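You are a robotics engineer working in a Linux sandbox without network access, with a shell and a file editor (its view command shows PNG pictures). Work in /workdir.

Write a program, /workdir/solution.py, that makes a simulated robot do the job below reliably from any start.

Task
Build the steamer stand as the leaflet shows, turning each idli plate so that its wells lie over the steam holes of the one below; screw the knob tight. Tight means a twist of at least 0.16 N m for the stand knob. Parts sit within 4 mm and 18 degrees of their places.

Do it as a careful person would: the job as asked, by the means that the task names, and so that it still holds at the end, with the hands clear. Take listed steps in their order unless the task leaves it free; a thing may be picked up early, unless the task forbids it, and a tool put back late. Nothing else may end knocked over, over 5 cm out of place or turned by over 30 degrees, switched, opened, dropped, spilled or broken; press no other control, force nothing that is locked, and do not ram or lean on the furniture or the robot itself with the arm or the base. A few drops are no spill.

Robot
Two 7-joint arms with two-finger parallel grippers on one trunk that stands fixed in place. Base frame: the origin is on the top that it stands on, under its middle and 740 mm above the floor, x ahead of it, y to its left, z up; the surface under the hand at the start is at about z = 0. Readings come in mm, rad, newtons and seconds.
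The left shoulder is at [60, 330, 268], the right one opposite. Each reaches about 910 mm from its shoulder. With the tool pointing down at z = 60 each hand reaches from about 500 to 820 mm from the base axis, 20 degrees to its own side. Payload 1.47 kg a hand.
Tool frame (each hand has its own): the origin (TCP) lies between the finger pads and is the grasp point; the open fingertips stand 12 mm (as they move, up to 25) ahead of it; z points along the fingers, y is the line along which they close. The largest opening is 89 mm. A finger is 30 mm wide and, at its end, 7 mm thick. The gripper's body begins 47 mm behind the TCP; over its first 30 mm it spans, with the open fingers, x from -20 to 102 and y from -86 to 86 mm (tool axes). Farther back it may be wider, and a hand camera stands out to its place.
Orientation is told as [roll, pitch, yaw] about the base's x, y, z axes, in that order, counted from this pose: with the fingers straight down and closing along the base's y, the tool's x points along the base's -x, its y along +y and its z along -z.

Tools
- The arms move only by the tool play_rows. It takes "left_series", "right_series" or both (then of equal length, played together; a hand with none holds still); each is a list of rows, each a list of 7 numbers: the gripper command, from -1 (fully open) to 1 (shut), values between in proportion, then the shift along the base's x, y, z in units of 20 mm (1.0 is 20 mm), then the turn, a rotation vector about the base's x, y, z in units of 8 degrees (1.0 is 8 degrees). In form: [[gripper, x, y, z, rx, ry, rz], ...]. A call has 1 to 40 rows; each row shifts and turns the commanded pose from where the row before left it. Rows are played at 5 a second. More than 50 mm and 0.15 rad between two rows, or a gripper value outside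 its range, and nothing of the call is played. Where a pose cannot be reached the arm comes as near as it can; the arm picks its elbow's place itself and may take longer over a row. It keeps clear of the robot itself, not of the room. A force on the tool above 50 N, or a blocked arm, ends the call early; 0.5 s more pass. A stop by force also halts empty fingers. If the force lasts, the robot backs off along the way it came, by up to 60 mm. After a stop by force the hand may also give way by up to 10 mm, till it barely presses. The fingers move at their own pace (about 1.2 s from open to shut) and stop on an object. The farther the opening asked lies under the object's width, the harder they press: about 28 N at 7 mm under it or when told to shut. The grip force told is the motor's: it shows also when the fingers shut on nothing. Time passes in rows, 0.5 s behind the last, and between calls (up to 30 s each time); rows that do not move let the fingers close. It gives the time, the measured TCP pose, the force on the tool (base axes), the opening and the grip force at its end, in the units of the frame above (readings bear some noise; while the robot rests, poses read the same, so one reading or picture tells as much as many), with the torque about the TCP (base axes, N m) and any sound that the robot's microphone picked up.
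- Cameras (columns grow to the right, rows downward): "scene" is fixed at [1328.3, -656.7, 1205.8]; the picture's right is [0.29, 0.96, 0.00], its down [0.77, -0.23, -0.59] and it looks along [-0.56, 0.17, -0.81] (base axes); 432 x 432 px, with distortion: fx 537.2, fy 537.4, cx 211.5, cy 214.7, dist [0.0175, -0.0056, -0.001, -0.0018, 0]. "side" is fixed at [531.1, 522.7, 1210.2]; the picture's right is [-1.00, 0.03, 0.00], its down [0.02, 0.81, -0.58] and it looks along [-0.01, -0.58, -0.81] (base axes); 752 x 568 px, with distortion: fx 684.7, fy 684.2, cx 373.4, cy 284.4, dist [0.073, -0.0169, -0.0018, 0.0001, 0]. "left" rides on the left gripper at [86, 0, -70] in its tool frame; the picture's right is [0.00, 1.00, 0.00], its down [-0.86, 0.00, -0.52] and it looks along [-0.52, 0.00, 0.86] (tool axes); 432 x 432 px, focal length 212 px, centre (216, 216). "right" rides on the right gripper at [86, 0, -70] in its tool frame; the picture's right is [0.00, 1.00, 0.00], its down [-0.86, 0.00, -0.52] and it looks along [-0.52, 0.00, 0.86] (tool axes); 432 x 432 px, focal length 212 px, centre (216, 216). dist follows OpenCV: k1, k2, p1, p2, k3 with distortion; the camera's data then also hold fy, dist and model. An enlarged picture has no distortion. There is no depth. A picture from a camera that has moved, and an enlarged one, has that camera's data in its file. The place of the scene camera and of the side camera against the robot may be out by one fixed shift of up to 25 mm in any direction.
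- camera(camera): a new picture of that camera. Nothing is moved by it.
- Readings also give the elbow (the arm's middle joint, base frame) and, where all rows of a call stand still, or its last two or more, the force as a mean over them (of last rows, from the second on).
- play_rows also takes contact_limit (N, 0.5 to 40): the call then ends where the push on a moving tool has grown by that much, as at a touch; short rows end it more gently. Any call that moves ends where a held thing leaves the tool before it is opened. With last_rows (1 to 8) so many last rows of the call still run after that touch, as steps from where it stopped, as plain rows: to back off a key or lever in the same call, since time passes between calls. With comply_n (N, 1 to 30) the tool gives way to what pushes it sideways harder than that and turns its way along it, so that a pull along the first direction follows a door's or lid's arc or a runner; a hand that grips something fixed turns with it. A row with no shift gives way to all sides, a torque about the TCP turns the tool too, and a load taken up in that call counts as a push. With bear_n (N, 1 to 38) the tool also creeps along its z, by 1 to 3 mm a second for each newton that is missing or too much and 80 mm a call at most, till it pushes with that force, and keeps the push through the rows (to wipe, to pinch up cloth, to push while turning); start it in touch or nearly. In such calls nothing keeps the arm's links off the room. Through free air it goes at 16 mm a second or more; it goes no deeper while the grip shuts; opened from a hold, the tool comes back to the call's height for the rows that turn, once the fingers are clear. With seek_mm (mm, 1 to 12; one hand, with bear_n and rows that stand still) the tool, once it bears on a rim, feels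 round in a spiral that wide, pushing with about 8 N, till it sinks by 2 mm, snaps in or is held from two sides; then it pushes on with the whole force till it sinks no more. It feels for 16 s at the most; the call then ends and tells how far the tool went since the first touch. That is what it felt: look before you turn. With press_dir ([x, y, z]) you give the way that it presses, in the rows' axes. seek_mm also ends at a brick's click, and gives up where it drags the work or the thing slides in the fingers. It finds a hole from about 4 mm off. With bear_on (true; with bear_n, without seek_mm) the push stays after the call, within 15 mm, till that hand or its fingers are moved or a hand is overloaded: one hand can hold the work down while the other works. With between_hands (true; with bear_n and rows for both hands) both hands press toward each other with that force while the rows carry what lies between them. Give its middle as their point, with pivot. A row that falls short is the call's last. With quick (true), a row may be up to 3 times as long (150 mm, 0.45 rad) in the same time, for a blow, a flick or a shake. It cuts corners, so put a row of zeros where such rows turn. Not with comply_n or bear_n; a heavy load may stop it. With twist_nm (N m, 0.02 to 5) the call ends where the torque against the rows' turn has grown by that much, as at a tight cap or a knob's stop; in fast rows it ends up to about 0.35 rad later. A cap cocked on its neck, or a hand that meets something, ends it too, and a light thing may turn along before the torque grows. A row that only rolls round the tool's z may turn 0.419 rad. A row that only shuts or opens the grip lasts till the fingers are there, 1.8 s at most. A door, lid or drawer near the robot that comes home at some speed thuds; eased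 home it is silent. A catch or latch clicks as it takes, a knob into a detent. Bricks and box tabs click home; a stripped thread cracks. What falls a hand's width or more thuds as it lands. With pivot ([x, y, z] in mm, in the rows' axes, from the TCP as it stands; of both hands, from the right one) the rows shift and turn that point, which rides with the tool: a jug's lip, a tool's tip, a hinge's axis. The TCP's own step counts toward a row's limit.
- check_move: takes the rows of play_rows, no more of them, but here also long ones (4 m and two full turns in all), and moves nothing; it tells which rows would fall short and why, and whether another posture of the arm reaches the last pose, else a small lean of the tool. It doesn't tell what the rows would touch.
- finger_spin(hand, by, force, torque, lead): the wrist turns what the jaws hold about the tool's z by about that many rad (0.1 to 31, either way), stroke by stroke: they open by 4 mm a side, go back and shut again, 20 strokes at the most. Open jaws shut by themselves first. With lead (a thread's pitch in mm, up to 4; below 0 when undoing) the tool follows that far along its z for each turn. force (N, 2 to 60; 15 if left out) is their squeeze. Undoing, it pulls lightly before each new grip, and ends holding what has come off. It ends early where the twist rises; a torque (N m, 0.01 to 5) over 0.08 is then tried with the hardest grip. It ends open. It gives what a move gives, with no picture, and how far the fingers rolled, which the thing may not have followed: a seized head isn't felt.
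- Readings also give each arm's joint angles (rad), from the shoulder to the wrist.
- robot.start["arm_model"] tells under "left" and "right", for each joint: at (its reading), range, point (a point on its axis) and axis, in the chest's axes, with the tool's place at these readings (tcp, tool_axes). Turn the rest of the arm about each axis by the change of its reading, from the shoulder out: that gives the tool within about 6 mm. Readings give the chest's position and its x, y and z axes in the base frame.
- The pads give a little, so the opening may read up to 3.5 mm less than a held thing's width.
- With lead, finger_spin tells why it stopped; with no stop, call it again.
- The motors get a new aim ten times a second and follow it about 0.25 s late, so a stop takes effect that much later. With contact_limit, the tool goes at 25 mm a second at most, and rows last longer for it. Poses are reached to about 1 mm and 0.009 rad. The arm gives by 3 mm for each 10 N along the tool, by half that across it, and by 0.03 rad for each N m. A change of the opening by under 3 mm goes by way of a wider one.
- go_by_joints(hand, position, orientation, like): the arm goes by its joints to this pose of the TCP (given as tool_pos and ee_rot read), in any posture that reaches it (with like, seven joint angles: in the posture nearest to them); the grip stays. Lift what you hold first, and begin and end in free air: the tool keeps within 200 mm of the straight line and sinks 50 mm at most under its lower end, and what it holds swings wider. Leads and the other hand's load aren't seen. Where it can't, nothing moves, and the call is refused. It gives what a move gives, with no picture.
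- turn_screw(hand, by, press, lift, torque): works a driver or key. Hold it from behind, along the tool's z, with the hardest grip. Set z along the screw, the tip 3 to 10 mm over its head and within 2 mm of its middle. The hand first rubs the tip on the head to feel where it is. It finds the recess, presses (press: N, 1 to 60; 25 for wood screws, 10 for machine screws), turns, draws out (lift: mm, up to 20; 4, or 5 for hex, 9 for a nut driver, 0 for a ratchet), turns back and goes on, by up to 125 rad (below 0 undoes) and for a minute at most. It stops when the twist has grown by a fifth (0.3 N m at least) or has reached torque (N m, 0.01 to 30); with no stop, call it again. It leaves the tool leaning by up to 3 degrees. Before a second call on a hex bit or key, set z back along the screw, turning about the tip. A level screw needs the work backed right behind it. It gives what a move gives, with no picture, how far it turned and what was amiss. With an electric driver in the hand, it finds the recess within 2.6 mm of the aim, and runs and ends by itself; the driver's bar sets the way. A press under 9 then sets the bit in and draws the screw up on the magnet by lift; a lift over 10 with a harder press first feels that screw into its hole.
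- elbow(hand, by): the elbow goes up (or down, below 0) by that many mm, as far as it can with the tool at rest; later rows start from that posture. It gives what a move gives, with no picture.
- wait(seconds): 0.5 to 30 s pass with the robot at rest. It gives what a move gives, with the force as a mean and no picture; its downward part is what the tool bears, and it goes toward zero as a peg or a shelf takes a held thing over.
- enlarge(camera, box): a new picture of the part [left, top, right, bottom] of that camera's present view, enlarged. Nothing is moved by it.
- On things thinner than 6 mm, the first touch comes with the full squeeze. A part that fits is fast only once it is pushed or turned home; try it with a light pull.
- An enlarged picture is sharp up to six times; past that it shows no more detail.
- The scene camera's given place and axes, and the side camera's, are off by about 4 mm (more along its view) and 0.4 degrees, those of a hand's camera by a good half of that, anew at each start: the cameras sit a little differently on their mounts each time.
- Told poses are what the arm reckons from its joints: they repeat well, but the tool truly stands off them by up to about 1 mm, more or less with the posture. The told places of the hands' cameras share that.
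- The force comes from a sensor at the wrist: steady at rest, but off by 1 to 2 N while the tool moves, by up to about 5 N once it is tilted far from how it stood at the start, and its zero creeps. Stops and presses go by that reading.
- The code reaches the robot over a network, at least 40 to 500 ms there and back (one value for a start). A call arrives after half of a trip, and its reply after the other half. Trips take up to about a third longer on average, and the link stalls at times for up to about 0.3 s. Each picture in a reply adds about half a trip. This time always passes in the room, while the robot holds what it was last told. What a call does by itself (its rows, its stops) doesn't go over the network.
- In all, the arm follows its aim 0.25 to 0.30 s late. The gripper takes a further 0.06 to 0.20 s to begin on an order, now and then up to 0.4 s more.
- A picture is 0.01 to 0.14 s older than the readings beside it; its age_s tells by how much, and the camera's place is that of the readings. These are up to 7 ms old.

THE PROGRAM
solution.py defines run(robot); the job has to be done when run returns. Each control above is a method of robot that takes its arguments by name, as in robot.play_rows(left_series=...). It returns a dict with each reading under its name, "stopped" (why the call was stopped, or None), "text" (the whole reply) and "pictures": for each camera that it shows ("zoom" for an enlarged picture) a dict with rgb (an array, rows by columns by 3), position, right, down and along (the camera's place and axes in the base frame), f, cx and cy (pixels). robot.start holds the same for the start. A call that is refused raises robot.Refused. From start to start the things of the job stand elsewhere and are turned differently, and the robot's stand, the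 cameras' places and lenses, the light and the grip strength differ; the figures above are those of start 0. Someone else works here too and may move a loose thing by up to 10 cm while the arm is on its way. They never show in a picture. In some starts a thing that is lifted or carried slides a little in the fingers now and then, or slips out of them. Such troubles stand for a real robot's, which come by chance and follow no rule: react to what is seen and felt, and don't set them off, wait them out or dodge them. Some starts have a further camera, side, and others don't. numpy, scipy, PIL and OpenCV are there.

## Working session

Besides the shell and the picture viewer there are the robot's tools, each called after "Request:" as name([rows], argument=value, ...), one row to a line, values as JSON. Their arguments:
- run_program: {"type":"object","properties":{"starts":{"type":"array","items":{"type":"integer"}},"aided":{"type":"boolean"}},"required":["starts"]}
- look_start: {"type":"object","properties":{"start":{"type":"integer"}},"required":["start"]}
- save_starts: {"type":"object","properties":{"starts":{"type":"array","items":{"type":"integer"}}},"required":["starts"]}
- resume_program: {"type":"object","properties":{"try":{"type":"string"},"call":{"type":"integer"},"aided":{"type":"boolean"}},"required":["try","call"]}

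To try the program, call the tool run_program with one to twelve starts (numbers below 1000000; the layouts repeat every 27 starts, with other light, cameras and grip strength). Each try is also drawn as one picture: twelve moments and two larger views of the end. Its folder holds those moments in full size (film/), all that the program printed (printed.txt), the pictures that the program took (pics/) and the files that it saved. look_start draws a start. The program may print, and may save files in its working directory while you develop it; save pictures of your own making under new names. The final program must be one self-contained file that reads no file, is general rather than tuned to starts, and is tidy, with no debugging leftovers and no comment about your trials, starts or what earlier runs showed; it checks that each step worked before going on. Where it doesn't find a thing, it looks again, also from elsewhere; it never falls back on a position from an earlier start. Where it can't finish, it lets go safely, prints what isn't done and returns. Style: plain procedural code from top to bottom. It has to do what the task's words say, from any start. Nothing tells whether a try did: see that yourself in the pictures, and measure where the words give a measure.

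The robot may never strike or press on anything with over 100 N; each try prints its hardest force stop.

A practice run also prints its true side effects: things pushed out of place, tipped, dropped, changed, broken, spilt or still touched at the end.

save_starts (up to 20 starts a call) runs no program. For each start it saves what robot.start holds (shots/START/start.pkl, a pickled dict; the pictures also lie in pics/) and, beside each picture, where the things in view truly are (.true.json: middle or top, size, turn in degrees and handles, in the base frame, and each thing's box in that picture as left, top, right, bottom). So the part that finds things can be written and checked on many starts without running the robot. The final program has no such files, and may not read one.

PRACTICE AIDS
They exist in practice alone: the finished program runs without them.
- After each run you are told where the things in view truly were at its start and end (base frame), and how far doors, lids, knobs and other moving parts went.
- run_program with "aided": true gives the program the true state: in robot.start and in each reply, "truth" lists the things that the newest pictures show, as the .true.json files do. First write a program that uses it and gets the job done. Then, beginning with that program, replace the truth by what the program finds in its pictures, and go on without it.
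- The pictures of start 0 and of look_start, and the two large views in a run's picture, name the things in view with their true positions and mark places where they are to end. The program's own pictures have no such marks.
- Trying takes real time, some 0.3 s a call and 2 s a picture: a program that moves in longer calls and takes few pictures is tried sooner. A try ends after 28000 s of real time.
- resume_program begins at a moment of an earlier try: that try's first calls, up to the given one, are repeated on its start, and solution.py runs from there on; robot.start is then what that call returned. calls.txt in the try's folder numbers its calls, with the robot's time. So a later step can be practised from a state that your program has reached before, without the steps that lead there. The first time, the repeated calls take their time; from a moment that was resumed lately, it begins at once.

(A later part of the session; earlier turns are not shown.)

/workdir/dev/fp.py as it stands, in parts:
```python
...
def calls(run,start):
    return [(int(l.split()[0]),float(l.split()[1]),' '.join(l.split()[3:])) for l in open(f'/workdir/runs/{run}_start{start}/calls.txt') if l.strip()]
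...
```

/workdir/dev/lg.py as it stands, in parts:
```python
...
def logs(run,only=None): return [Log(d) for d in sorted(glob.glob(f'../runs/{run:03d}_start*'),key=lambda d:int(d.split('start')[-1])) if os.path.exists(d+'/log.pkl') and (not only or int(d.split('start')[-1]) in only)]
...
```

```bash
cd /workdir; sed -n 1,340p dev/p4.py
```

```text
# ---------------------------------------------------------------- picking a part up

GRIPPED = {"pan": (1, 10), "idli": (1, 10), "long": (13, 21), "short": (13, 21), "knob": (28, 37)}  # the opening
PINCH = np.array([0.0, 0.0, 20.0])  # about where the pads hold a part, in the tool frame
LEANS = (0, -15, -24, -32, -40, 25, 50, 57)
FIRST_STROKE, STROKE, LOBE = 225, 270, 45  # degrees by which the knob is turned at a time, and between its lobes
PITCH = 1.25  # of the rod's thread
KNOB_GRIP, KNOB_OPENING = 33 * Z, 48  # where the TCP is while the knob is screwed, and the opening between strokes
TIGHT = 0.16  # N m


def seat_of(job):
    """Where the next part comes to rest on the stand."""
    return job["stack"][0]["pos"] + Z * sum(LENGTH[thing["kind"]] for thing in job["stack"])


def tip_of(job):
    return job["stack"][0]["pos"] + ROD_TOP * Z


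def slant_of(kind, axis):
    """The lean of the tool at which a part with this axis, in the tool frame, stands upright."""
    return round(wrapped(np.degrees(np.arctan2(axis[0], -axis[2])), 180 if kind in SPACERS else 360))


def can_stand(slant):
    return -46 < slant < 60


def can_thread(kind, pos, axis, rod_length):
    """Whether a small part held so can go down that much rod; the knob has to be about in line with the wrist."""
    if kind == "knob":
        return axis[2] < -0.985 and abs(pos[0] + 19 * axis[0]) < 7
    rod = pos + np.outer(np.arange(0, rod_length + 5, 5), axis)
    return -50 < slant_of(kind, axis) < 80 and box_distance(gripper_boxes(18)[6:], rod) > 6


@lru_cache(maxsize=None)
def holds(kind, lean, slant, rod_length):
    """Good places in the tool frame for the middle of a small part, with their costs.

    There is one for each zone of the pads, so that the fingers can keep off things near by.
    """
    up, axis, length = Z @ hand_rot(0, lean), Z @ hand_rot(0, slant), LENGTH[kind]
    tip, chosen = fingertips(2 * RADIUS[kind]), {}
    corners = np.array([[15.5, 0, tip], [-15.5, 0, tip]])
    gripped = np.outer(np.arange(12 if kind == "knob" else 0.5, length) - length / 2, axis)
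    for place in (np.array([x, 0.0, tip - depth]) for x in range(-14, 15, 2) for depth in range(-6, 18)):
        contact = np.sum((abs(place + gripped)[:, 0] < 14) & ((place + gripped)[:, 2] < tip - 2))
        height = ((corners - place) @ up).min() + (length / 2 if abs(up @ axis) > 0.6 else RADIUS[kind])
        overhang = max(0, 2.5 - length / 2 - ((corners - place) @ axis).min())
        if contact < 7 or height < 2:
            continue
        cost = (abs(lean) + abs(place[0])) / 4 + 1.5 * max(0, 14 - contact) + 2 * max(0, 4 - height)
        if all(can_thread(kind, place - a * length / 2, a, rod_length + 8)
               for a in (axis @ about(Y, -3), axis @ about(Y, 3))):
            cost += 2 * overhang
        else:
            cost += 50 + 2 * overhang if can_stand(slant) else 100  # it has to be set down and gripped anew
        zone = height // 5, (place[0] + 3) // 6
        if zone not in chosen or cost < chosen[zone][0]:
            chosen[zone] = cost, place
    return list(chosen.values())


def side_grasps(thing, rod_length):
    """Ways to grip a small part across its hole. A lean lets the rod pass by the hand."""
    kind, axis = thing["kind"], thing["rot"][:, 2]
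    if is_lying(thing):
        turns = [(abs(roll), about(axis, roll) @ about(Z, heading(axis) + yaw))
                 for yaw in (0, 180) for roll in (0, 11, -11)]
    else:
        turns = [(3 * (kind == "knob" and yaw % 45 > 0), about(Z, heading(thing["rot"][:, 0]) + 22.5 + yaw))
                 for yaw in range(0, 360, 15)]
    for lean in LEANS:
        for extra, turn in turns:
            rot = turn @ hand_rot(0, lean)
            for cost, place in holds(kind, lean, slant_of(kind, axis @ rot), round(rod_length)):
                for spare in (14, 8):
                    yield {"cost": cost + extra + 14 - spare, "pose": (middle(thing) - rot @ place, rot),
                           "opening": 2 * RADIUS[kind] + spare, "away": Z if extra < 5 else -rot[:, 2]}


def rim_grasps(thing):
    """Ways to pinch a disc's rim. A roll toward its middle lengthens the arm's reach."""
    for roll in (8, 14, 20, 26, 31, 0) if thing["kind"] == "pan" else (0, 10):
        height, depth = (15, 9 - roll / 6) if thing["kind"] == "pan" else (6.5, 3.2 - roll / 10)
        for angle in range(0, 360, 12):
            frame = thing["rot"] @ about(Z, angle - heading(thing["rot"][:, 0]))
            rot = frame @ DOWN @ about(X, -roll)
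            pos = thing["pos"] + frame @ [0, 2.8 - RADIUS[thing["kind"]], height] + rot[:, 2] * (depth - fingertips(5))
            yield {"cost": 1.5 * abs(roll - 8 * (thing["kind"] == "pan")), "pose": (pos, rot),
                   "opening": 22 - roll / 5, "away": -rot[:, 2]}


def is_rough(grip):
    """Whether a grasp or a hold only serves to move a part to a free place, where it is measured anew.

    Its "up" is the direction, in the tool frame, that points up when the part is set down.
    """
    return "up" in grip


def edge_grasps(thing):
    """Rough ways to grip a leaning disc across its thickness, preferably between a plate's wells."""
    kind, normal = thing["kind"], thing["rot"][:, 2]
    centre, uphill = thing["pos"] + normal * RIM_HEIGHT[kind] / 2, unit(Z - normal * normal[2])
    for angle in range(-100, 101, 10):
        spoke = about(normal, angle) @ uphill
        bulge = (kind == "idli") * max(0, 35 - abs(wrapped(heading(spoke @ thing["rot"]), 120)))
        for skew in range(-70, 71, 10):
            away = about(normal, skew) @ spoke
            pos = centre + spoke * (RADIUS[kind] - 3 + abs(skew) / 15) + 15 * away
            for across in (normal, -normal):
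                rot = np.column_stack([np.cross(away, across), across, -away])
                yield {"cost": 70 + bulge + abs(skew) / 4 - 30 * away[2], "pose": (pos, rot),
                       "opening": RIM_HEIGHT[kind] + 24, "away": away, "up": unit(normal + away / 2) @ rot}


def outer_grasps(thing, stand):
    """Rough ways to grip a small part by the half that faces away from the stand, however it lies."""
    centre, radius = middle(thing), RADIUS[thing["kind"]]
    for aside in (0, 15, -15, 30, -30):
        for lean in (-18, -25, -32):
            rot = hand_rot(heading(stand - centre) + aside, lean)
            for offset in (-4, 3, 10):
                lowest = np.append(centre[:2] + unit(rot[:2, 0]) * (radius + offset), thing["floor"] + 2)
                yield {"cost": 170 + 3 * offset, "pose": (lowest - rot @ [15.5, 0, fingertips(2 * radius)], rot),
                       "opening": np.hypot(2 * radius, LENGTH[thing["kind"]]) + 9, "away": -rot[:, 2], "up": rot[2]}


def grasps_of(job, thing, rod_length):
    if thing["kind"] not in DISCS:
        return [*side_grasps(thing, rod_length), *outer_grasps(thing, seat_of(job))]
    return [*(() if is_lying(thing) else rim_grasps(thing)), *(edge_grasps(thing) if is_leaning(thing) else ())]


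def plan_grasp(job, things, rod_length, turn_cost=0.04):
    """The best grasp of any of the things that the arm can get to, or None."""
    grasps, chosen = [], None
    for thing in things:
        points = obstacles(job, but=thing)
        # Things that lean on the stand or lie close to it go first, since the growing stack hems them in.
        wait = 0.7 * min(apart(thing["pos"], job["stack"][0]["pos"]), 170) - 120 * is_leaning(thing)
        misses = [rot for pos, rot in job["misses"] if apart(pos, middle(thing)) < RADIUS[thing["kind"]] + 25]
        for grasp in grasps_of(job, thing, rod_length):
            pos, rot = grasp["pose"]
            turn = np.degrees(np.arccos(np.clip((np.sum(rot * job["pose"][1]) - 1) / 2, -1, 1)))
            strain = max(0, abs(apart(pos, job["shoulder"]) - 480) - 150) / 5
            failed = sum(25 + 30 * (np.sum(rot * other) > 2.9) for other in misses)
            grasps.append({**grasp, "thing": thing, "points": points,
                           "cost": grasp["cost"] + turn_cost * turn + strain + wait + failed})
    for grasp in sorted(grasps, key=lambda grasp: grasp["cost"]):
        if chosen and grasp["cost"] > chosen["cost"] - 1:
            break
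        (pos, rot), boxes = grasp["pose"], gripper_boxes(grasp["opening"])
        gap = hand_clearance(job, grasp["points"], (pos, rot), boxes)
        grasp["cost"] += 0.4 * max(0, 12 - gap) ** 2
        if gap < 2.5 or (chosen and grasp["cost"] > chosen["cost"] - 1):
            continue
        near = pos + 30 * grasp["away"], rot
        hover = within_ring(job, near[0] + 75 * Z, 310, 900), rot
        way = way_down(job, hover, straight(hover, near) + straight(near, (pos, rot)), grasp.pop("points"), boxes, 2.5)
        if way:
            chosen = {**grasp, "near": near, "hover": hover, "way": way}
    return chosen


def look_again(job, thing):
    """Brings a thing's pose up to date from close by, and tells whether it is still about there."""
    kind = thing["kind"]
    least = 0.35 if kind == "knob" else 0.42  # the black knob shows few of its edges
    if kind in DISCS:
        rim = thing["pos"] + thing["rot"][:, 2] * RIM_HEIGHT[kind]
        view = look(job, rim, 85)
        found = best([disc_in(view, rim, 20, [kind]), fitted([view], thing, [4, 4, 4, 5, 5, 5 * (kind == "idli")])])
    else:
        view = look(job, middle(thing), 10 + 4 * RADIUS[kind])
        found = small_part_in(view, middle(thing), 12, thing["floor"], [kind])
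        if found["score"] > least:
            found = settled(job, view, found)
    if found["score"] > least:
        thing.update(found)
    return found["score"] > least


def is_holding(job):
    """Whether the fingers still have their part; forgets it if not."""
    if job["held"] is not None:
        narrowest, widest = (6, 40) if is_rough(job["held"]) else GRIPPED[job["held"]["kind"]]
        if not narrowest < job["opening"] < widest:
            job["held"] = None
    return job["held"] is not None


def held_in(view, held, rolls, pitches, spins):
    """The pose in the hand that best explains the view, if the part may have turned by so much between the pads."""
    disc = held["kind"] in DISCS
    turns = [about(X, roll) @ about(Y, pitch) @ about(Z, spin) for roll in rolls for pitch in pitches for spin in spins]
    guesses = [from_tool(view["pose"], {**held, "pos": PINCH + turn @ (held["pos"] - PINCH), "rot": turn @ held["rot"]})
               for turn in turns]
    guesses = [from_tool(view["pose"], held), *matches(view, edge_field(view), guesses, 12)[:7]]
    slack = ([3, 2, 2, 5, 5, 5 * (held["kind"] == "idli")] if disc else
             [1.5, 1, 1.5, 1, 3, 10 * (held["kind"] == "knob")])
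    found = [to_tool(view["pose"], fitted([view], guess, slack, view["pose"][1])) for guess in guesses]
    # Seen from the side, a small part looks much alike at different pitches, so the smaller change is preferred.
    return max(found, key=lambda t: t["score"] - (0.1 if disc else 0.7) * np.linalg.norm(t["rot"] - held["rot"]))


def measure_held(job):
    """Brings the pose of the part in the hand up to date, and tells whether it was seen there."""
    if not is_holding(job) or is_rough(job["held"]):
        return False
    held, job["held"] = job["held"], None
    centre = middle(from_tool(job["pose"], held))
    if held["kind"] in DISCS:
        view = look(job, centre, 75)
        found = held_in(view, held, range(-30, 13, 3), range(-21, 22, 7), [0])
        while (finer := held_in(view, found, (-3, 0, 3), (-3, 0, 3), (-4, 0, 4)))["score"] > found["score"] + 0.025:
            found = finer
    else:
        found = held_in(look(job, centre, 30), held, [0], range(-15, 16, 5), [0])
    job["held"] = found if found["score"] > 0.3 else held
    return found["score"] > 0.3


def take(job, grasp):
    """Goes down from the hovering pose, grips and comes up again; tells whether the part came along."""
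    thing, hover = grasp["thing"], grasp["hover"][0]
    if play(job, straight(job["pose"], grasp["near"], 20)) and lower_to(job, grasp["pose"], 4, 6) < 2:
        held = job["held"] = to_tool(job["pose"], thing)
        if held["kind"] in SPACERS and held["rot"][2, 2] > 0:
            held.update(pos=2 * middle(held) - held["pos"], rot=held["rot"] @ about(X, 180))
        if is_rough(grasp):
            held["up"] = grasp["up"]
        set_opening(job, 0)
    if is_holding(job):
        job["loose"] = [other for other in job["loose"] if other is not thing]
        if len(job["stack"]) > 1 and 20 < apart(middle(thing), seat_of(job)) < RADIUS[thing["kind"]] + 78:
            outward = 25 * unit((middle(thing) - seat_of(job)) * [1, 1, 0])  # from under the rims of the stack
            shift_by(job, outward + 10 * Z, 5, contact_limit=6)
            hover = hover + outward
        rise(job, 45)
    else:
        job["misses"].append(grasp["pose"])
        set_opening(job, grasp["opening"])
        play(job, straight(job["pose"], grasp["near"], 10))
    shift_by(job, np.append(hover[:2], max(hover[2], job["pose"][0][2])) - job["pose"][0], 20)
    measure_held(job)
    return is_holding(job)


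def fetch(job, things, rod_length):
    """Picks up one of the things, if it can in a grip that lets it go down so much rod."""
    grasp = plan_grasp(job, things, rod_length)
    for _ in range(4):
        if grasp is None:
            break
        set_opening(job, grasp["opening"])
        edge_on = is_leaning(grasp["thing"]) and is_rough(grasp)
        if not (go(job, grasp["way"]) and (edge_on or look_again(job, grasp["thing"]))):
            job["misses"].append(grasp["pose"])
            break
        opening, grasp = grasp["opening"], plan_grasp(job, [grasp["thing"]], rod_length, turn_cost=0.5)
        if grasp and len(straight(job["pose"], grasp["hover"], 10)) < 4:
            if grasp["opening"] != opening:
                set_opening(job, grasp["opening"])
            return take(job, grasp)
    return False


# ---------------------------------------------------------------- putting a part down

def let_go(job, lift):
    """Opens the fingers a little and takes the hand up."""
    set_opening(job, job["opening"] + 12)
    job["held"] = None
    rise(job, lift)


def pad_corners(job):
    return box_corners(gripper_boxes(job["opening"])[:4]).reshape(-1, 3)


def resting_grip(job):
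    """The tool's turn and height over the floor at which the held part rests: upright, if the hand allows it."""
    held = job["held"]
    axis = DOWN @ (held["up"] if is_rough(held) else held["rot"][:, 2])
    for direction in (Z, unit(axis * [1, 1, 0])):
        tool = turned(swing(axis, direction)) @ DOWN
        part = -(skin(held) @ tool[2]).min()
        hand = 1.5 - (box_corners(gripper_boxes(job["opening"])) @ tool[2]).min()
        if hand < part + 4 or held["kind"] in DISCS or is_rough(held):
            break
    return tool, max(part, hand)


def set_down(job):
    """Puts the held part on the freest place of a board."""
    held, points = job["held"], obstacles(job)
    tool, height = resting_grip(job)
    others, reach = points[points[:, 2] > BOARD_TOP + 0.5], BOARD_HALF - RADIUS[held["kind"]] - 20
    places = [board["pos"] + board["rot"] @ [x, y, BOARD_TOP + height] for board in job["boards"]
              for x in np.linspace(-reach, reach, 8) for y in np.linspace(-reach, reach, 8)]
    places.sort(key=lambda p: abs(apart(p, job["shoulder"]) - 470) / 5 - min(apart(others, p).min(), 150))
    rots = sorted((about(Z, spin) @ tool for spin in range(0, 360, 20)), key=lambda rot: -np.sum(rot * job["pose"][1]))
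    for place in [p for p in places if apart(others, p).min() > RADIUS[held["kind"]] + 10][:12]:
        for rot in rots:
            pos = place - rot @ middle(held) * [1, 1, 0]
            hover, near = (pos + 70 * Z, rot), (pos + 4 * Z, rot)
            way = way_down(job, hover, straight(hover, (pos + 2 * Z, rot)), points,
                           gripper_boxes(job["opening"] + 12), 7)
            if way:
                if go(job, way) and (is_rough(held) or measure_held(job)):
                    if lower_to(job, near, 5, 5) < 2:
                        lower_to(job, (pos - 3 * Z, rot), 1, 2.5)
                    if is_holding(job) and not is_rough(held):
                        job["loose"].append({**from_tool(job["pose"], job["held"]), "floor": BOARD_TOP})
                    let_go(job, 80)
                return


def sighting_poses(job, spin):
    """Two poses, turned as for threading, from which the camera sees the rod's tip past the held part."""
    held = job["held"]
    across = (about(Z, spin) @ held["rot"].T)[:, 1]
    back = 20 + 35 * max(0, held["rot"][0, 2])
    offsets = [(-20, -108, 32), (-90, -10, 32)] if held["kind"] in DISCS else [(-back - 20, 45, 60), (-back, -38, 30)]
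    return [pose_that_puts(held, tip_of(job) + about(Z, heading(across) + 90) @ offset, about(Z, spin))
            for offset in offsets]


def wanted_spins(job, kind):
    """The turns about the rod in which a part may go on: a plate's wells go over the steam holes below."""
    below = [thing for thing in job["stack"] if thing["kind"] == "idli"]
    if kind == "idli" and below:
        return heading(below[-1]["rot"][:, 0]) + np.array([60, 180, 300])
    return np.arange(0, 360, 15)
```

```bash
cd /workdir; sed -n 341,700p dev/p4.py
```

```text
def release_pose(job, spin):
    """The pose in which the held part is on its seat, or as near as the hand can take it."""
    pos, rot = pose_that_puts(job["held"], seat_of(job), about(Z, spin))
    points, boxes = np.vstack([skin(thing) for thing in job["stack"][-2:]]), gripper_boxes(job["opening"] + 12)
    lift = max(0, 1 - ((pad_corners(job) - job["held"]["pos"]) @ rot[2]).min())
    while lift < 20 and hand_clearance(job, points, (pos + lift * Z, rot), boxes[4:]) < 4:
        lift += 2
    return pos + lift * Z, rot


def plan_threading(job):
    """The turn about the rod at which the held part goes on, and a way to above the rod, or None."""
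    held, seat, points = job["held"], seat_of(job), obstacles(job)
    if is_rough(held) or not (held["kind"] in DISCS or can_thread(held["kind"], held["pos"], held["rot"][:, 2], 0)):
        return None

    def cost(spin):
        yaw = heading((about(Z, spin) @ held["rot"].T)[:, 0])
        return (abs(wrapped(yaw - heading(job["pose"][1][:, 0]))) +
                3 * max(0, abs(wrapped(yaw - heading(seat - job["shoulder"]))) - 130))

    for spin in sorted(wanted_spins(job, held["kind"]), key=cost):
        first, second = sighting_poses(job, spin)
        entry = pose_that_puts(held, tip_of(job) + 20 * Z, about(Z, spin))
        poses = straight(first, second) + straight(second, entry)
        if held["kind"] == "knob":
            poses += [pose_that_puts(held, tip_of(job), about(Z, spin - turn))
                      for turn in range(0, FIRST_STROKE + 20, 15)]
        else:
            poses += straight(entry, release_pose(job, spin))
        way = way_down(job, first, poses, points, gripper_boxes(job["opening"] + 12), 0.9)
        if way:
            return spin, way
    return None


def sight_rod(job, spin):
    """Measures the rod's tip from both sighting poses, and tells whether it was about where expected."""
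    views, tips = [], []
    for pose in sighting_poses(job, spin):
        if views and not play(job, straight(job["pose"], pose)):
            return False
        views.append(look(job, tip_of(job), 26))
        rod = rod_in(views[-1], job["stack"][0]["pos"], 12)
        if rod["score"] < 0.45:
            return False
        tips.append(rod["pos"] + ROD_TOP * Z)
    tip = crossing(views, tips)
    if abs(tip[2] - tip_of(job)[2]) > 4:
        return False
    put_stack(job, tip)
    return True


def held_height(job):
    return from_tool(job["pose"], job["held"])["pos"][2]


def thread(job, spin, offset):
    """Feels the held part onto the rod's tip; backs off and tells so if it did not go on."""
    depth = 3.5 if job["held"]["kind"] == "knob" else 7
    pos, rot = pose_that_puts(job["held"], tip_of(job) + offset, about(Z, spin))
    if play(job, straight(job["pose"], (pos + 18 * Z, rot))) and lower_to(job, (pos + 3 * Z, rot), 4, 4) < 2:
        lower_to(job, (pos - depth * Z, rot), 1.2, 6)
        if measure_held(job) and held_height(job) < tip_of(job)[2] - 0.6 * depth:
            return True
    rise(job, 15)
    return False


def slide_down(job, spin):
    """Takes the threaded part down the rod and lets it go on its seat; lifts it off again if it sticks."""
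    pos, rot = job["pose"]
    end = pos + Z * (from_tool(release_pose(job, spin), job["held"])["pos"][2] - held_height(job))
    if lower_to(job, (end + 6 * Z, rot), 5, 8) < 3:
        for limit in (2.5, 4):
            if is_holding(job) and job["pose"][0][2] > end[2] + 2:
                lower_to(job, (end - 3 * Z, rot), 1, limit)
    seated = job["pose"][0][2] < end[2] + 3.5 or (measure_held(job) and held_height(job) < seat_of(job)[2] + 5)
    if seated or not is_holding(job):
        let_go(job, pos[2] + 35 - job["pose"][0][2])
    else:
        rise(job)


def wind(job, degrees, step, **options):
    """Turns the hand clockwise, seen from above, and gives the reply."""
    count = int(abs(degrees) / step) + 1
    rows = [row(job["grip"], turn=-Z * np.radians(degrees / count))] * count
    return note(job, job["robot"].play_rows(right_series=rows, **options))


def start_knob(job):
    """Turns the knob far enough for its thread to take, and lets it go."""
    wind(job, FIRST_STROKE, 8.3, bear_n=5, twist_nm=0.12, pivot=(tip_of(job) - job["pose"][0]).tolist())
    let_go(job, 50)


def put_on_rod(job):
    """Tries to get the held part onto the rod and home, aiming a little aside once it has missed twice."""
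    for offset in [np.zeros(3), np.zeros(3), *circle(1.8, 0, 4)]:
        plan = plan_threading(job) if is_holding(job) else None
        if plan is None:
            return
        spin, way = plan
        if not (go(job, way) and is_holding(job)):
            rise(job)
        elif sight_rod(job, spin):
            if measure_held(job) and thread(job, spin, offset):
                return start_knob(job) if job["held"]["kind"] == "knob" else slide_down(job, spin)
        elif is_holding(job):
            find_stand(job)


def knob_in(view, pos):
    """The upright knob that best explains the view near a place."""
    guesses = [thing_at("knob", pos, about(Z, yaw)) for yaw in range(0, LOBE, 5)]
    return best(fitted([view], guess, [3, 3, 5, 0, 0, 5]) for guess in matches(view, edge_field(view), guesses, 14)[:3])


def part_on_seat(job, kind):
    """The part of this kind that a new view shows on top of the stack, or None."""
    if kind == "knob":
        knob = knob_in(look(job, tip_of(job) + 7 * Z, 45), tip_of(job) - 6 * Z)
        return knob if knob["score"] > 0.42 and apart(knob["pos"], seat_of(job)) < 10 else None
    rod = rod_in(look(job, tip_of(job), 26), job["stack"][0]["pos"], 12)
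    if rod["score"] > 0.5:
        put_stack(job, rod["pos"])
    seat = seat_of(job)
    if kind in DISCS:
        rim = seat + RIM_HEIGHT[kind] * Z
        part = disc_in(look(job, rim, 85), rim, 8, [kind])
    else:
        view = look(job, seat + LENGTH[kind] / 2 * Z, 40)
        part = best(fitted([view], thing_at(kind, seat + z * Z), [1, 1, 1, 0, 0, 0]) for z in (0, -1.5, 1.5))
    return part if part["score"] > 0.5 and np.linalg.norm(part["pos"] - seat) < 4.5 else None


def inspect(job, kind):
    """Looks from up to three sides whether the part now sits on the stand, and counts it if it sits right."""
    bearing = heading(seat_of(job) - job["shoulder"])
    yaws = sorted(bearing + np.array([90, 180, 270]), key=lambda yaw: -hand_rot(yaw)[:, 1] @ job["pose"][1][:, 1])
    for yaw in yaws:
        eye = seat_of(job) + about(Z, yaw) @ [-130, 0, max(335 - seat_of(job)[2], 170)]
        part = part_on_seat(job, kind) if travel(job, pose_for_eye(eye, hand_rot(yaw, -18))) else None
        if part:
            turned_right = abs(wrapped(wanted_spins(job, kind) - heading(part["rot"][:, 0]))).min() < 9
            job["stack" if turned_right else "loose"].append(part)
            return


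# ---------------------------------------------------------------- screwing the knob tight

def sight_knob(job, yaw):
    """Measures the knob on the rod from two opposite sides, and tells whether it was seen from both."""
    knob = job["stack"][-1]
    views = [look(job, middle(knob), 45) for turn in (180, 0)
             if travel(job, (knob["pos"] + 80 * Z, hand_rot(yaw - turn)))]
    found = [knob_in(view, knob["pos"]) for view in views]
    if sum(thing["score"] > 0.4 for thing in found) < 2:
        return False
    pos = crossing(views, [thing["pos"] + 20 * Z for thing in found]) - 20 * Z
    put_stack(job, pos)
    knob.update(pos=pos, rot=found[1]["rot"])
    return True


def knob_gap(job):
    """How far the knob is above the spacer under it."""
    return job["stack"][-1]["pos"][2] + LENGTH["knob"] - seat_of(job)[2]


def grip_knob(job):
    set_opening(job, 0)
    return GRIPPED["knob"][0] < job["opening"] < GRIPPED["knob"][1]


def stroke(job):
    """Grips the knob, turns it, lets go and winds back; tells whether it ran freely all the way."""
    knob, before = job["stack"][-1], job["joints"][6]
    # The push keeps the stand from turning along.
    free = grip_knob(job) and not wind(job, STROKE, 8.3, bear_n=6, twist_nm=0.09)["stopped"]
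    done = np.degrees(job["joints"][6] - before)
    knob["pos"] = knob["pos"] - PITCH * done / 360 * Z
    set_opening(job, KNOB_OPENING)
    wind(job, -LOBE * round(done / LOBE), 23)
    shift_by(job, knob["pos"] + KNOB_GRIP - job["pose"][0])
    return free


def twist_home(job):
    """Turns the knob on in small steps and gives the twist that it then bears."""
    idle, height, twist = job["robot"].wait(seconds=0.5)["right_ft_torque"][2], job["pose"][0][2], 0.0
    if grip_knob(job):
        for _ in range(25):
            twist = wind(job, 4, 1.5, bear_n=8)["right_ft_torque"][2] - idle
            # Fingers that slide down the knob must stop short of the top plate.
            if twist > 1.45 * TIGHT or job["pose"][0][2] < height - 8:
                break
    return twist


def tighten(job):
    """Screws the knob down and tight, and tells whether it measures so."""
    knob = job["stack"][-1]
    yaw = heading(knob["pos"] - job["shoulder"]) + STROKE / 2 - 180
    set_opening(job, KNOB_OPENING)
    for aside in (0, -25, -50, 0):
        if not sight_knob(job, yaw + aside):
            continue
        pos, rot = knob["pos"] + KNOB_GRIP, hand_rot(yaw + wrapped(heading(knob["rot"][:, 0]) + LOBE / 2 - yaw, LOBE))
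        twist = 0.0
        if play(job, straight(job["pose"], (pos + 25 * Z, rot))) and lower_to(job, (pos, rot), 4, 5) < 2:
            for _ in range(10):
                if not stroke(job):
                    break
            if knob_gap(job) < 4:
                twist = twist_home(job)
        set_opening(job, KNOB_OPENING)
        rise(job, 60)
        if twist > 1.2 * TIGHT and sight_knob(job, yaw + aside) and knob_gap(job) < 4:
            print(f"The knob is tight, at {twist:.2f} N m.")
            return True
    return False


# ---------------------------------------------------------------- the job

def look_round(job):
    """Finds the stand and the loose parts anew, with an empty hand."""
    rise(job)
    set_opening(job, 89)
    find_stand(job)
    survey(job)


def hemmed_in(job):
    """The small parts that could no longer be gripped well once the next disc is on the stand."""
    seat, things = seat_of(job), []
    for thing in job["loose"]:
        if thing["kind"] not in DISCS and apart(thing["pos"], seat) < 180:
            leeway = 6 * unit((thing["pos"] - seat) * [1, 1, 0])
            stack = job["stack"] + [thing_at("pan", seat + leeway + z * Z) for z in (-8, 4)]
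            grasp = plan_grasp({**job, "stack": stack}, [thing], 0)
            if grasp is None or is_rough(grasp):
                things.append(thing)
    return things


def make_room(job):
    """Moves away the small parts that the next disc would hem in."""
    for _ in range(4):
        things = hemmed_in(job)
        if not things or is_holding(job):
            return
        if fetch(job, things, 0):
            set_down(job)
        else:
            look_round(job)


def add_part(job, kind):
    """Gets a part of this kind onto the stand, and tells whether it did."""
    count = len(job["stack"])
    for _ in range(8):
        rod_length = tip_of(job)[2] - seat_of(job)[2]
        rise(job)
        fetched = not is_holding(job) and fetch(job, [t for t in job["loose"] if t["kind"] == kind], rod_length)
        ready = fetched and plan_threading(job) is not None
        if ready:
            put_on_rod(job)
        if is_holding(job):
            set_down(job)
        if is_holding(job):
            return False
        if ready:
            inspect(job, kind)
        if len(job["stack"]) > count:
            return True
        if missing_kinds(job) or not fetched:
            look_round(job)
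    return False


def build(job):
    """Does the job and gives the steps that are left undone."""
    for viewpoints in (VIEWPOINTS[::-1], OTHER_VIEWPOINTS):
        if len(job["boards"]) < 2 or not job["leaflets"]:
            find_fixtures(job, viewpoints)
    if not any(find_stand(job) and calibrate(job) for _ in range(3)):
        return ["finding the stand, and all that follows"]
    survey(job)
    for kind in ORDER[1:]:
        if kind in DISCS:
            make_room(job)
        if not add_part(job, kind):
            return [f"putting on the {NAMES[kind]}" for kind in ORDER[len(job["stack"]):]]
    turns = np.diff([heading(thing["rot"][:, 0]) for thing in job["stack"] if thing["kind"] == "idli"])
    undone = ["turning back an idli plate that was knocked round"] if abs(wrapped(turns - 60, 120)).max() > 18 else []
    return undone if tighten(job) else undone + ["screwing the knob tight"]


def withdraw(job):
    """Puts down what the hand still holds, and takes the hand clear."""
    rise(job)
    if is_holding(job) and visit(job, VIEWPOINTS[1]):
        set_down(job)
    if is_holding(job):
        lower_to(job, (job["pose"][0] * [1, 1, 0], job["pose"][1]), 5, 3)
        let_go(job, 80)
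    visit(job, VIEWPOINTS[0])


def begin(robot):
    """Raises both hands, parks the left one and returns the state of the job."""
    job = {"robot": robot, "arm": arm_of(robot.start), "lens": robot.start["pictures"]["right"],
           "mount": np.zeros(6), "gains": np.ones(3), "bias": np.zeros(3), "grip": -1.0, "held": None,
           "boards": [], "leaflets": [], "loose": [], "stack": [], "misses": [], "failed_surveys": 0}
    job["shoulder"] = job["arm"]["points"][0]
    left, right = np.array(robot.start["left_tool_pos"]), np.array(robot.start["right_tool_pos"])
    note(job, robot.play_rows(
        left_series=[row(-1, Z * (340 - left[2]) / 4)] * 4 + [row(-1, (380 - left) * [1, 1, 0] / 12, 0.05 * Z)] * 12,
        right_series=[row(-1, Z * (350 - right[2]) / 4)] * 4 + [row(-1)] * 12))
    return job


def run(robot):
    job = begin(robot)
    try:
        undone = build(job)
    except robot.Refused as refusal:
        undone = [f"all after part {len(job['stack'])} of {len(ORDER)}, since the robot refused a call ({refusal})"]
    withdraw(job)
    print("Not done: " + "; ".join(undone) + "." if undone else "The steamer stand is built.")
```

```bash
cd /workdir/dev; cat tr.py; cat lg.py; cat dbg.py; ls ../runs | tail -20; ls ../runs/*37*247* 2>/dev/null | head
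```

```text
from lg import *
# tr.py run start from to : trace of calls
L=logs(int(sys.argv[1]),[int(sys.argv[2])])[0]; a,b=int(sys.argv[3]),int(sys.argv[4]); calls=len(sys.argv)<6
f1=lambda v:'('+','.join(f'{x:.1f}' for x in v)+')'
for e in L.log:
    if not a<=e['n']<=b: continue
    if e['t']=='fn':
        if e['name'] in('fitted','travel','find_parts') or (e['name'] in('disc_in','small_part_in') and not calls): continue
        o=e.get('out')
        if isinstance(o,dict) and 'score' in o: o=f"{o['kind']} {f1(o['pos'])} tilt {tilt_of(o):.0f} s{o['score']:.2f}"
        elif isinstance(o,dict) and 'cost' in o: o=f"{o['thing']['kind']} {f1(o['thing']['pos'])} cost {o['cost']:.0f} open {o['opening']:.0f} lean {np.degrees(np.arccos(min(1,-o['pose'][1][2,2]))):.0f}"
        elif isinstance(o,tuple): o=str(o[0])[:40]
        elif isinstance(o,list): o=str(o[0])[:20]
        print(' ',e['n'],e['name'],str(o)[:100],f"cpu{e.get('cpu',0):.0f}" if e.get('cpu',0)>2 else '')
    elif calls:
        o=e['out']
        if 'right_tool_pos' not in o: print(e['n'],e['name']); continue
        kw={k:v for k,v in e['kw'].items() if k not in('right_series','left_series','position','like','orientation','hand','pivot')}
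        h=[l for l in o['text'].split('\n') if 'heard' in l]
        print(e['n'],f"{e['clock']:.0f}s",e['name'][:4],len(e['kw'].get('right_series',[])) or '',*[f'{k[:7]}={v}' for k,v in kw.items()],f1(o['right_tool_pos']),'F'+f1(o['right_force']),*(['T',o['right_ft_torque'][2],'j7',o['right_joint angles'][6]] if 'twist_nm' in kw or o['right_opening']>40 and o['right_tool_pos'][2]<260 else []),'o',o['right_opening'],str(o['stopped'] or '')[:60],*h)
from tv import *
import glob,os
exec(open('p2.py').read()+open('p3.py').read()+(open('p4.py').read() if os.path.exists('p4.py') else ''))
class Log:
    def __init__(s,d):
        s.dir=d; s.name=d.split('start')[-1]; o=pickle.load(open(d+'/log.pkl','rb')); s.log,s.start,s.end=o['log'],o['start'],o['job']
        s.calls={e['n']:e for e in s.log if e['t']=='call'}
    def fns(s,*names): return [e for e in s.log if e['t']=='fn' and e['name'] in names]
    def job(s,e):
        j=pickle.loads(pickle.dumps(e['job'] if 'job' in e else e)); st=s.first(); j.setdefault('bias',np.zeros(3)); j.setdefault('gains',np.ones(3)); j.setdefault('failed_surveys',0); j.update(arm=arm_of(st),lens=st['pictures']['right']); return j
    def first(s):
        if not hasattr(s,'_f'): s._f=s.start if min(s.calls)==1 else next(l.start for l in (Log(d) for d in sorted(glob.glob('../runs/*_start'+s.name)) if os.path.exists(d+'/log.pkl')) if min(l.calls)==1)
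        return s._f
    def state(s,n): return s.job([e for e in s.log if 'job' in e and e['n']<=n][-1])
    def pic(s,n):
        p=dict(s.calls[n]['pic']); p['rgb']=cv2.imdecode(p['png'],1); return p
    def view(s,v):
        n=v if isinstance(v,int) else v['id']; j=s.state(n)
        j['opening']=[e['out']['right_opening'] for k,e in s.calls.items() if k<=n and 'right_opening' in e['out']][-1]
        w=view_of(j,s.pic(n)); w['id']=n
        return w if isinstance(v,int) else {**w,**v}
    def truth(s,n=None):
        T={}
        for k,e in s.calls.items():
            if n is None or k==n:
                for t in e['out'].get('truth') or []: T[(t['name'],tuple(np.round(np.array(t['centre'])/8)))]=t
        return [dict(t,kind=KN[t['name']],c=np.array(t['centre'],float)) for t in T.values() if t['name'] in KN]
def logs(run,only=None): return [Log(d) for d in sorted(glob.glob(f'../runs/{run:03d}_start*'),key=lambda d:int(d.split('start')[-1])) if os.path.exists(d+'/log.pkl') and (not only or int(d.split('start')[-1]) in only)]
def label(im,t): cv2.putText(im,t,(2,11),0,.38,(255,255,0)); return im
def tilt_of(t): return float(np.degrees(np.arccos(np.clip(t['rot'][2,2],-1,1))))

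# ======== development wrapper (not part of the final program)
import pickle as _pk, time as _tm, traceback as _tb
_LOG=[]; _ST={'clock':0,'truth':None,'n':0,'pic':0}
def _slim(x,d=0):
    if isinstance(x,dict):
        if 'robot' in x: return 'job'
        return {k:_slim(v,d+1) for k,v in x.items() if k not in('rgb','clear','pictures','arm_model')}
    if isinstance(x,(list,tuple)): return [_slim(v,d+1) for v in x]
    return x
def _state(job): return _slim({k:v for k,v in job.items() if k not in('robot','arm','lens')})
class _Robot:
    def __init__(s,r): s.r=r; s.start=r.start; s.Refused=r.Refused
    def __getattr__(s,name):
        def call(**kw):
            _ST['n']+=1
            try: o=getattr(s.r,name)(**kw)
            except s.Refused as x: print(_ST['n'],'refused',name,str(x)[:150]); _LOG.append(dict(t='call',n=_ST['n'],clock=_ST['clock'],name=name,kw=kw,out={})); raise
            if 'clock' in o: _ST['clock']=o['clock']
            e=dict(t='call',n=_ST['n'],clock=_ST['clock'],name=name,kw=kw,out=_slim(o))
            for p in o.get('pictures',{}).values():
                p['id']=_ST['n']; e['pic']={**_slim(p),'png':cv2.imencode('.png',p['rgb'],[cv2.IMWRITE_PNG_COMPRESSION,1])[1]}
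            _LOG.append(e); return o
        return call
def _wrap(name):
    f=globals()[name]
    def g(*a,**k):
        t=_tm.process_time(); e=dict(t='fn',name=name,n=_ST['n'],clock=_ST['clock'],args=_slim(a),kw=_slim(k))
        if a and isinstance(a[0],dict) and 'robot' in a[0]: e['job']=_state(a[0]); _ST['job']=a[0]
        _LOG.append(e); o=f(*a,**k); e.update(out=_slim(o),cpu=_tm.process_time()-t,end=_ST['n']); return o
    globals()[name]=g
_vo=view_of
def view_of(job,p): return {**_vo(job,p),'id':p.get('id'),'opening':job['opening']}
for _n in 'disc_in small_part_in rod_in fitted travel find_stand calibrate survey find_parts find_fixtures fetch plan_grasp look_again take measure_held thread slide_down put_on_rod plan_threading sight_rod set_down screw_knob inspect part_on_seat add_part make_room rise let_go find_strays tighten stroke start_knob knob_in sight_knob twist_home look_round find_leaning'.split():
    if _n in globals(): _wrap(_n)
_run=run
def run(robot):
    try: _run(_Robot(robot))
    except SystemExit as x: print(x)
    except BaseException: print(_tb.format_exc()[-400:])
    print(' '.join(f"{e['n']}{e['name'][:6]}" for e in _LOG if e['t']=='fn' and (e['name'] in('survey','set_down') or (e.get('out') is False and e['name'] not in('stroke','rise','travel')))))
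    print('clock',_ST['clock'],'calls',_ST['n'],'cpu',round(_tm.process_time()))
    _pk.dump(dict(log=_LOG,start=robot.start,job=_state(_ST['job'])),open('log.pkl','wb'))
031_start233
032_start225
034_start225
035_start225
036_start234
036_start235
036_start236
036_start237
036_start238
036_start239
036_start240
036_start241
036_start242
036_start243
037_start237
037_start241
037_start244
037_start245
037_start246
037_start247
calls.txt
film
film.png
log.pkl
pics
printed.txt
solution.py
```

```bash
cd /workdir/dev; cat ../runs/037_start247/printed.txt | cut -c1-1500; cat inj.py; cat > t66.py <<'EOF'
from lg import *
L=logs(int(sys.argv[1]),[int(sys.argv[2])])[0]
last={}
for k,e in L.calls.items():
    for t in e['out'].get('truth') or []:
        if any(w in t['name'] for w in sys.argv[3:]) :
            c=np.array(t.get('centre',t.get('top')),float)
            if t['name'] not in last or np.linalg.norm(c-last[t['name']])>2:
                print(k,round(e['clock']),t['name'],c,t.get('turn',t.get('yaw')))
                last[t['name']]=c
EOF
python t66.py 37 247 leaflet "stand" | head -60
```

```text
DROP 3 pan call 181 dist 128 at [ 631. -351.  255.]
DROP 9 idli call 555 dist 96 at [ 424. -270.  281.]
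DROP 10 long call 679 dist 101 at [ 499. -214.  259.]
gave up at 10
12calibr 39survey 110set_do 196survey 335fetch 339take 345measur 350survey 571survey 598fetch 602take 608measur 613survey 694survey 759fetch 770survey 829fetch 847survey 899fetch 905survey 967fetch
clock 1047.5 calls 972 cpu 184

# ======== practice only: lets parts fall on the way to the rod
_put=put_on_rod; _lr=look_round; _INJ={}
def put_on_rod(job):
    if not _INJ:
        rng=np.random.default_rng(int(job["lens"]["rgb"].sum())%100000)
        _INJ.update(rng=rng,todo={int(rng.choice([3,5,7])),int(rng.choice([9,11])),int(rng.choice([8,10,12,13]))},lr={})
    n=len(job["stack"]); rng=_INJ["rng"]
    if n not in _INJ["todo"]: return _put(job)
    _INJ["todo"].remove(n)
    spin,way=plan_threading(job); track=[job["joints"]]+[s[1] for s in way]
    samples=[(i,j) for i in range(len(way)) for j in np.linspace(track[i],track[i+1],30)[1:]]
    dist=np.array([apart(middle(from_tool(arm_at(job["arm"],j)[:2],job["held"])),seat_of(job)) for i,j in samples])
    pool=np.nonzero((dist<(135 if job["held"]["kind"] in DISCS else 105))&(dist>82))[0]
    if not len(pool): return _put(job)
    k=rng.choice(pool); i,j=samples[k]
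    go(job,way[:i]+[(arm_at(job["arm"],j)[:2],j)])
    print("DROP",n,job["held"]["kind"],"call",_ST["n"],"dist",round(dist[k]),"at",middle(from_tool(job["pose"],job["held"])).round())
    set_opening(job,job["opening"]+14); job["held"]=None; rise(job)
def look_round(job):
    n=len(job["stack"]); c=_INJ.setdefault("lr",{}) if _INJ else {}; c[n]=c.get(n,0)+1
    if c[n]>4: raise SystemExit("gave up at %d"%n)
    _lr(job)
1 4 steamer stand [ 520. -286.  107.] 135.0
1 4 stand knob [429. -89.  25.] 125.0
1 4 steamer stand leaflet [ 301. -530.  133.] 134.0
13 19 steamer stand [ 513. -300.  107.] 134.0
14 19 steamer stand [ 507. -314.  107.] 133.0
343 342 steamer stand leaflet [ 288. -543.  133.] 133.0
```

View /workdir/runs/037_start247/film.png

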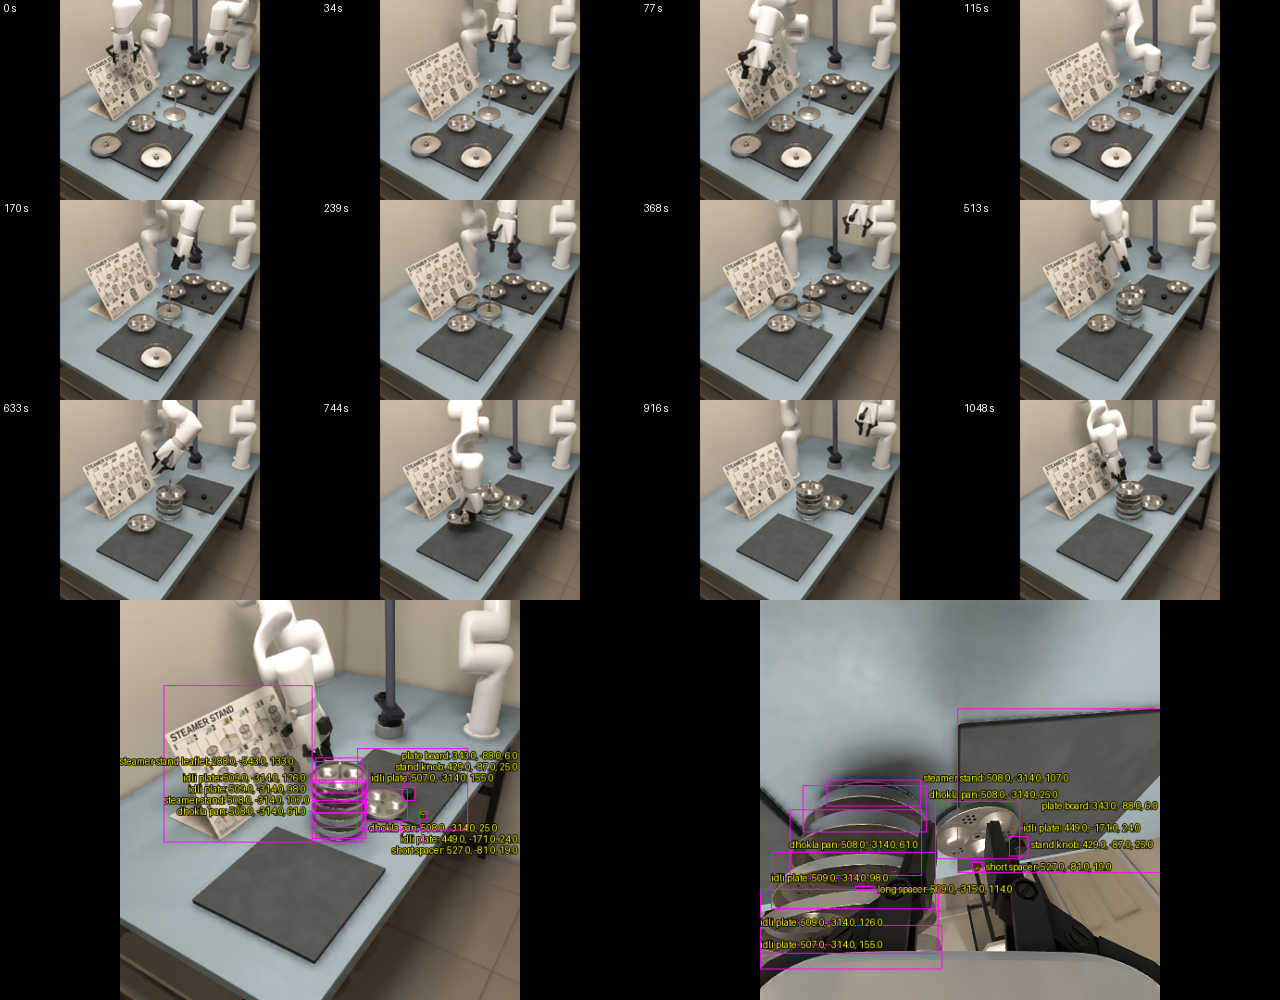

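```bash
cd /workdir/dev; python tr.py 37 247 8 16; echo; python tr.py 37 247 333 352
```

```text
8 15s go_b  (504.4,-263.3,351.5) F(0.4,0.0,0.1) o 88.8 
9 camera
  9 find_stand True 
10 17s go_b  (504.2,-264.4,351.7) F(0.0,-0.3,0.0) o 88.8 
11 camera
12 enlarge
  12 rod_in tip (519.3,-286.5,-0.0) tilt 0 s0.89 
  12 calibrate False 
13 19s go_b  (509.9,-277.4,271.4) F(0.2,0.3,-0.5) o 88.8 
14 enlarge
  14 rod_in tip (519.9,-310.6,0.0) tilt 0 s0.17 
15 20s go_b  (489.6,-286.9,272.9) F(0.5,-0.6,0.1) o 88.8 
16 enlarge
  16 rod_in tip (503.2,-267.3,-0.1) tilt 0 s0.29 

333 enlarge
  333 small_part_in long (296.1,87.9,14.6) tilt 90 s0.31 
334 enlarge
  334 small_part_in knob (200.1,-30.0,6.0) tilt 0 s0.31 
335 enlarge
  335 small_part_in long (270.0,-197.7,14.2) tilt 90 s0.23 
  335 rise True 
  335 fetch False 
  335 plan_grasp pan (413.0,-410.5,15.9) cost 97 open 20 lean 5 
336 330s play 1 (325.7,98.8,353.2) F(-0.1,-0.5,0.7) o 19.9 
337 332s go_b  (451.1,-126.4,264.4) F(0.3,0.6,0.4) o 19.9 
338 334s go_b  (410.4,-352.5,167.3) F(0.2,0.0,0.1) o 19.9 
  338 look_again True 
339 enlarge
  339 disc_in pan (412.9,-410.4,15.7) tilt 13 s0.77 
  339 plan_grasp pan (412.9,-410.4,15.7) cost 95 open 20 lean 5 
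  339 take False 
340 336s play 5 (409.9,-352.0,92.1) F(-0.1,-0.2,0.2) o 19.9 
341 339s play 9 contact=6 (410.4,-349.1,61.7) F(-0.5,0.1,0.4) o 19.9 
342 340s play 1 (410.4,-349.1,61.6) F(-0.3,0.4,0.3) o 5.2 
343 342s play 7 contact=6 (393.4,-367.4,72.5) F(-0.3,0.0,-0.7) o 5.2 
  343 rise False 
344 344s play 9 (395.4,-367.7,153.0) F(0.7,0.1,1.5) o 0.0 stopped in row 7 (right hand): the held thing left the tool;
345 345s play 2 (390.8,-369.6,164.9) F(0.0,-0.3,0.0) o 0.0 
  345 measure_held False 
  345 look_round None cpu10
  345 rise True 
346 347s play 1 (390.9,-369.5,164.8) F(0.0,-0.4,0.2) T -0.01 j7 -0.225 o 88.8 
  346 find_stand True 
347 350s go_b  (504.5,-263.9,351.5) F(0.2,-0.1,-0.2) o 88.8 
348 camera
349 enlarge
  349 rod_in tip (318.2,-239.2,0.0) tilt 0 s0.06 
350 enlarge
  350 rod_in tip (507.3,-313.8,0.0) tilt 0 s0.88 
  350 survey None cpu10
351 352s go_b  (499.2,-204.5,350.6) F(0.2,0.1,0.2) o 88.8 
352 camera
```

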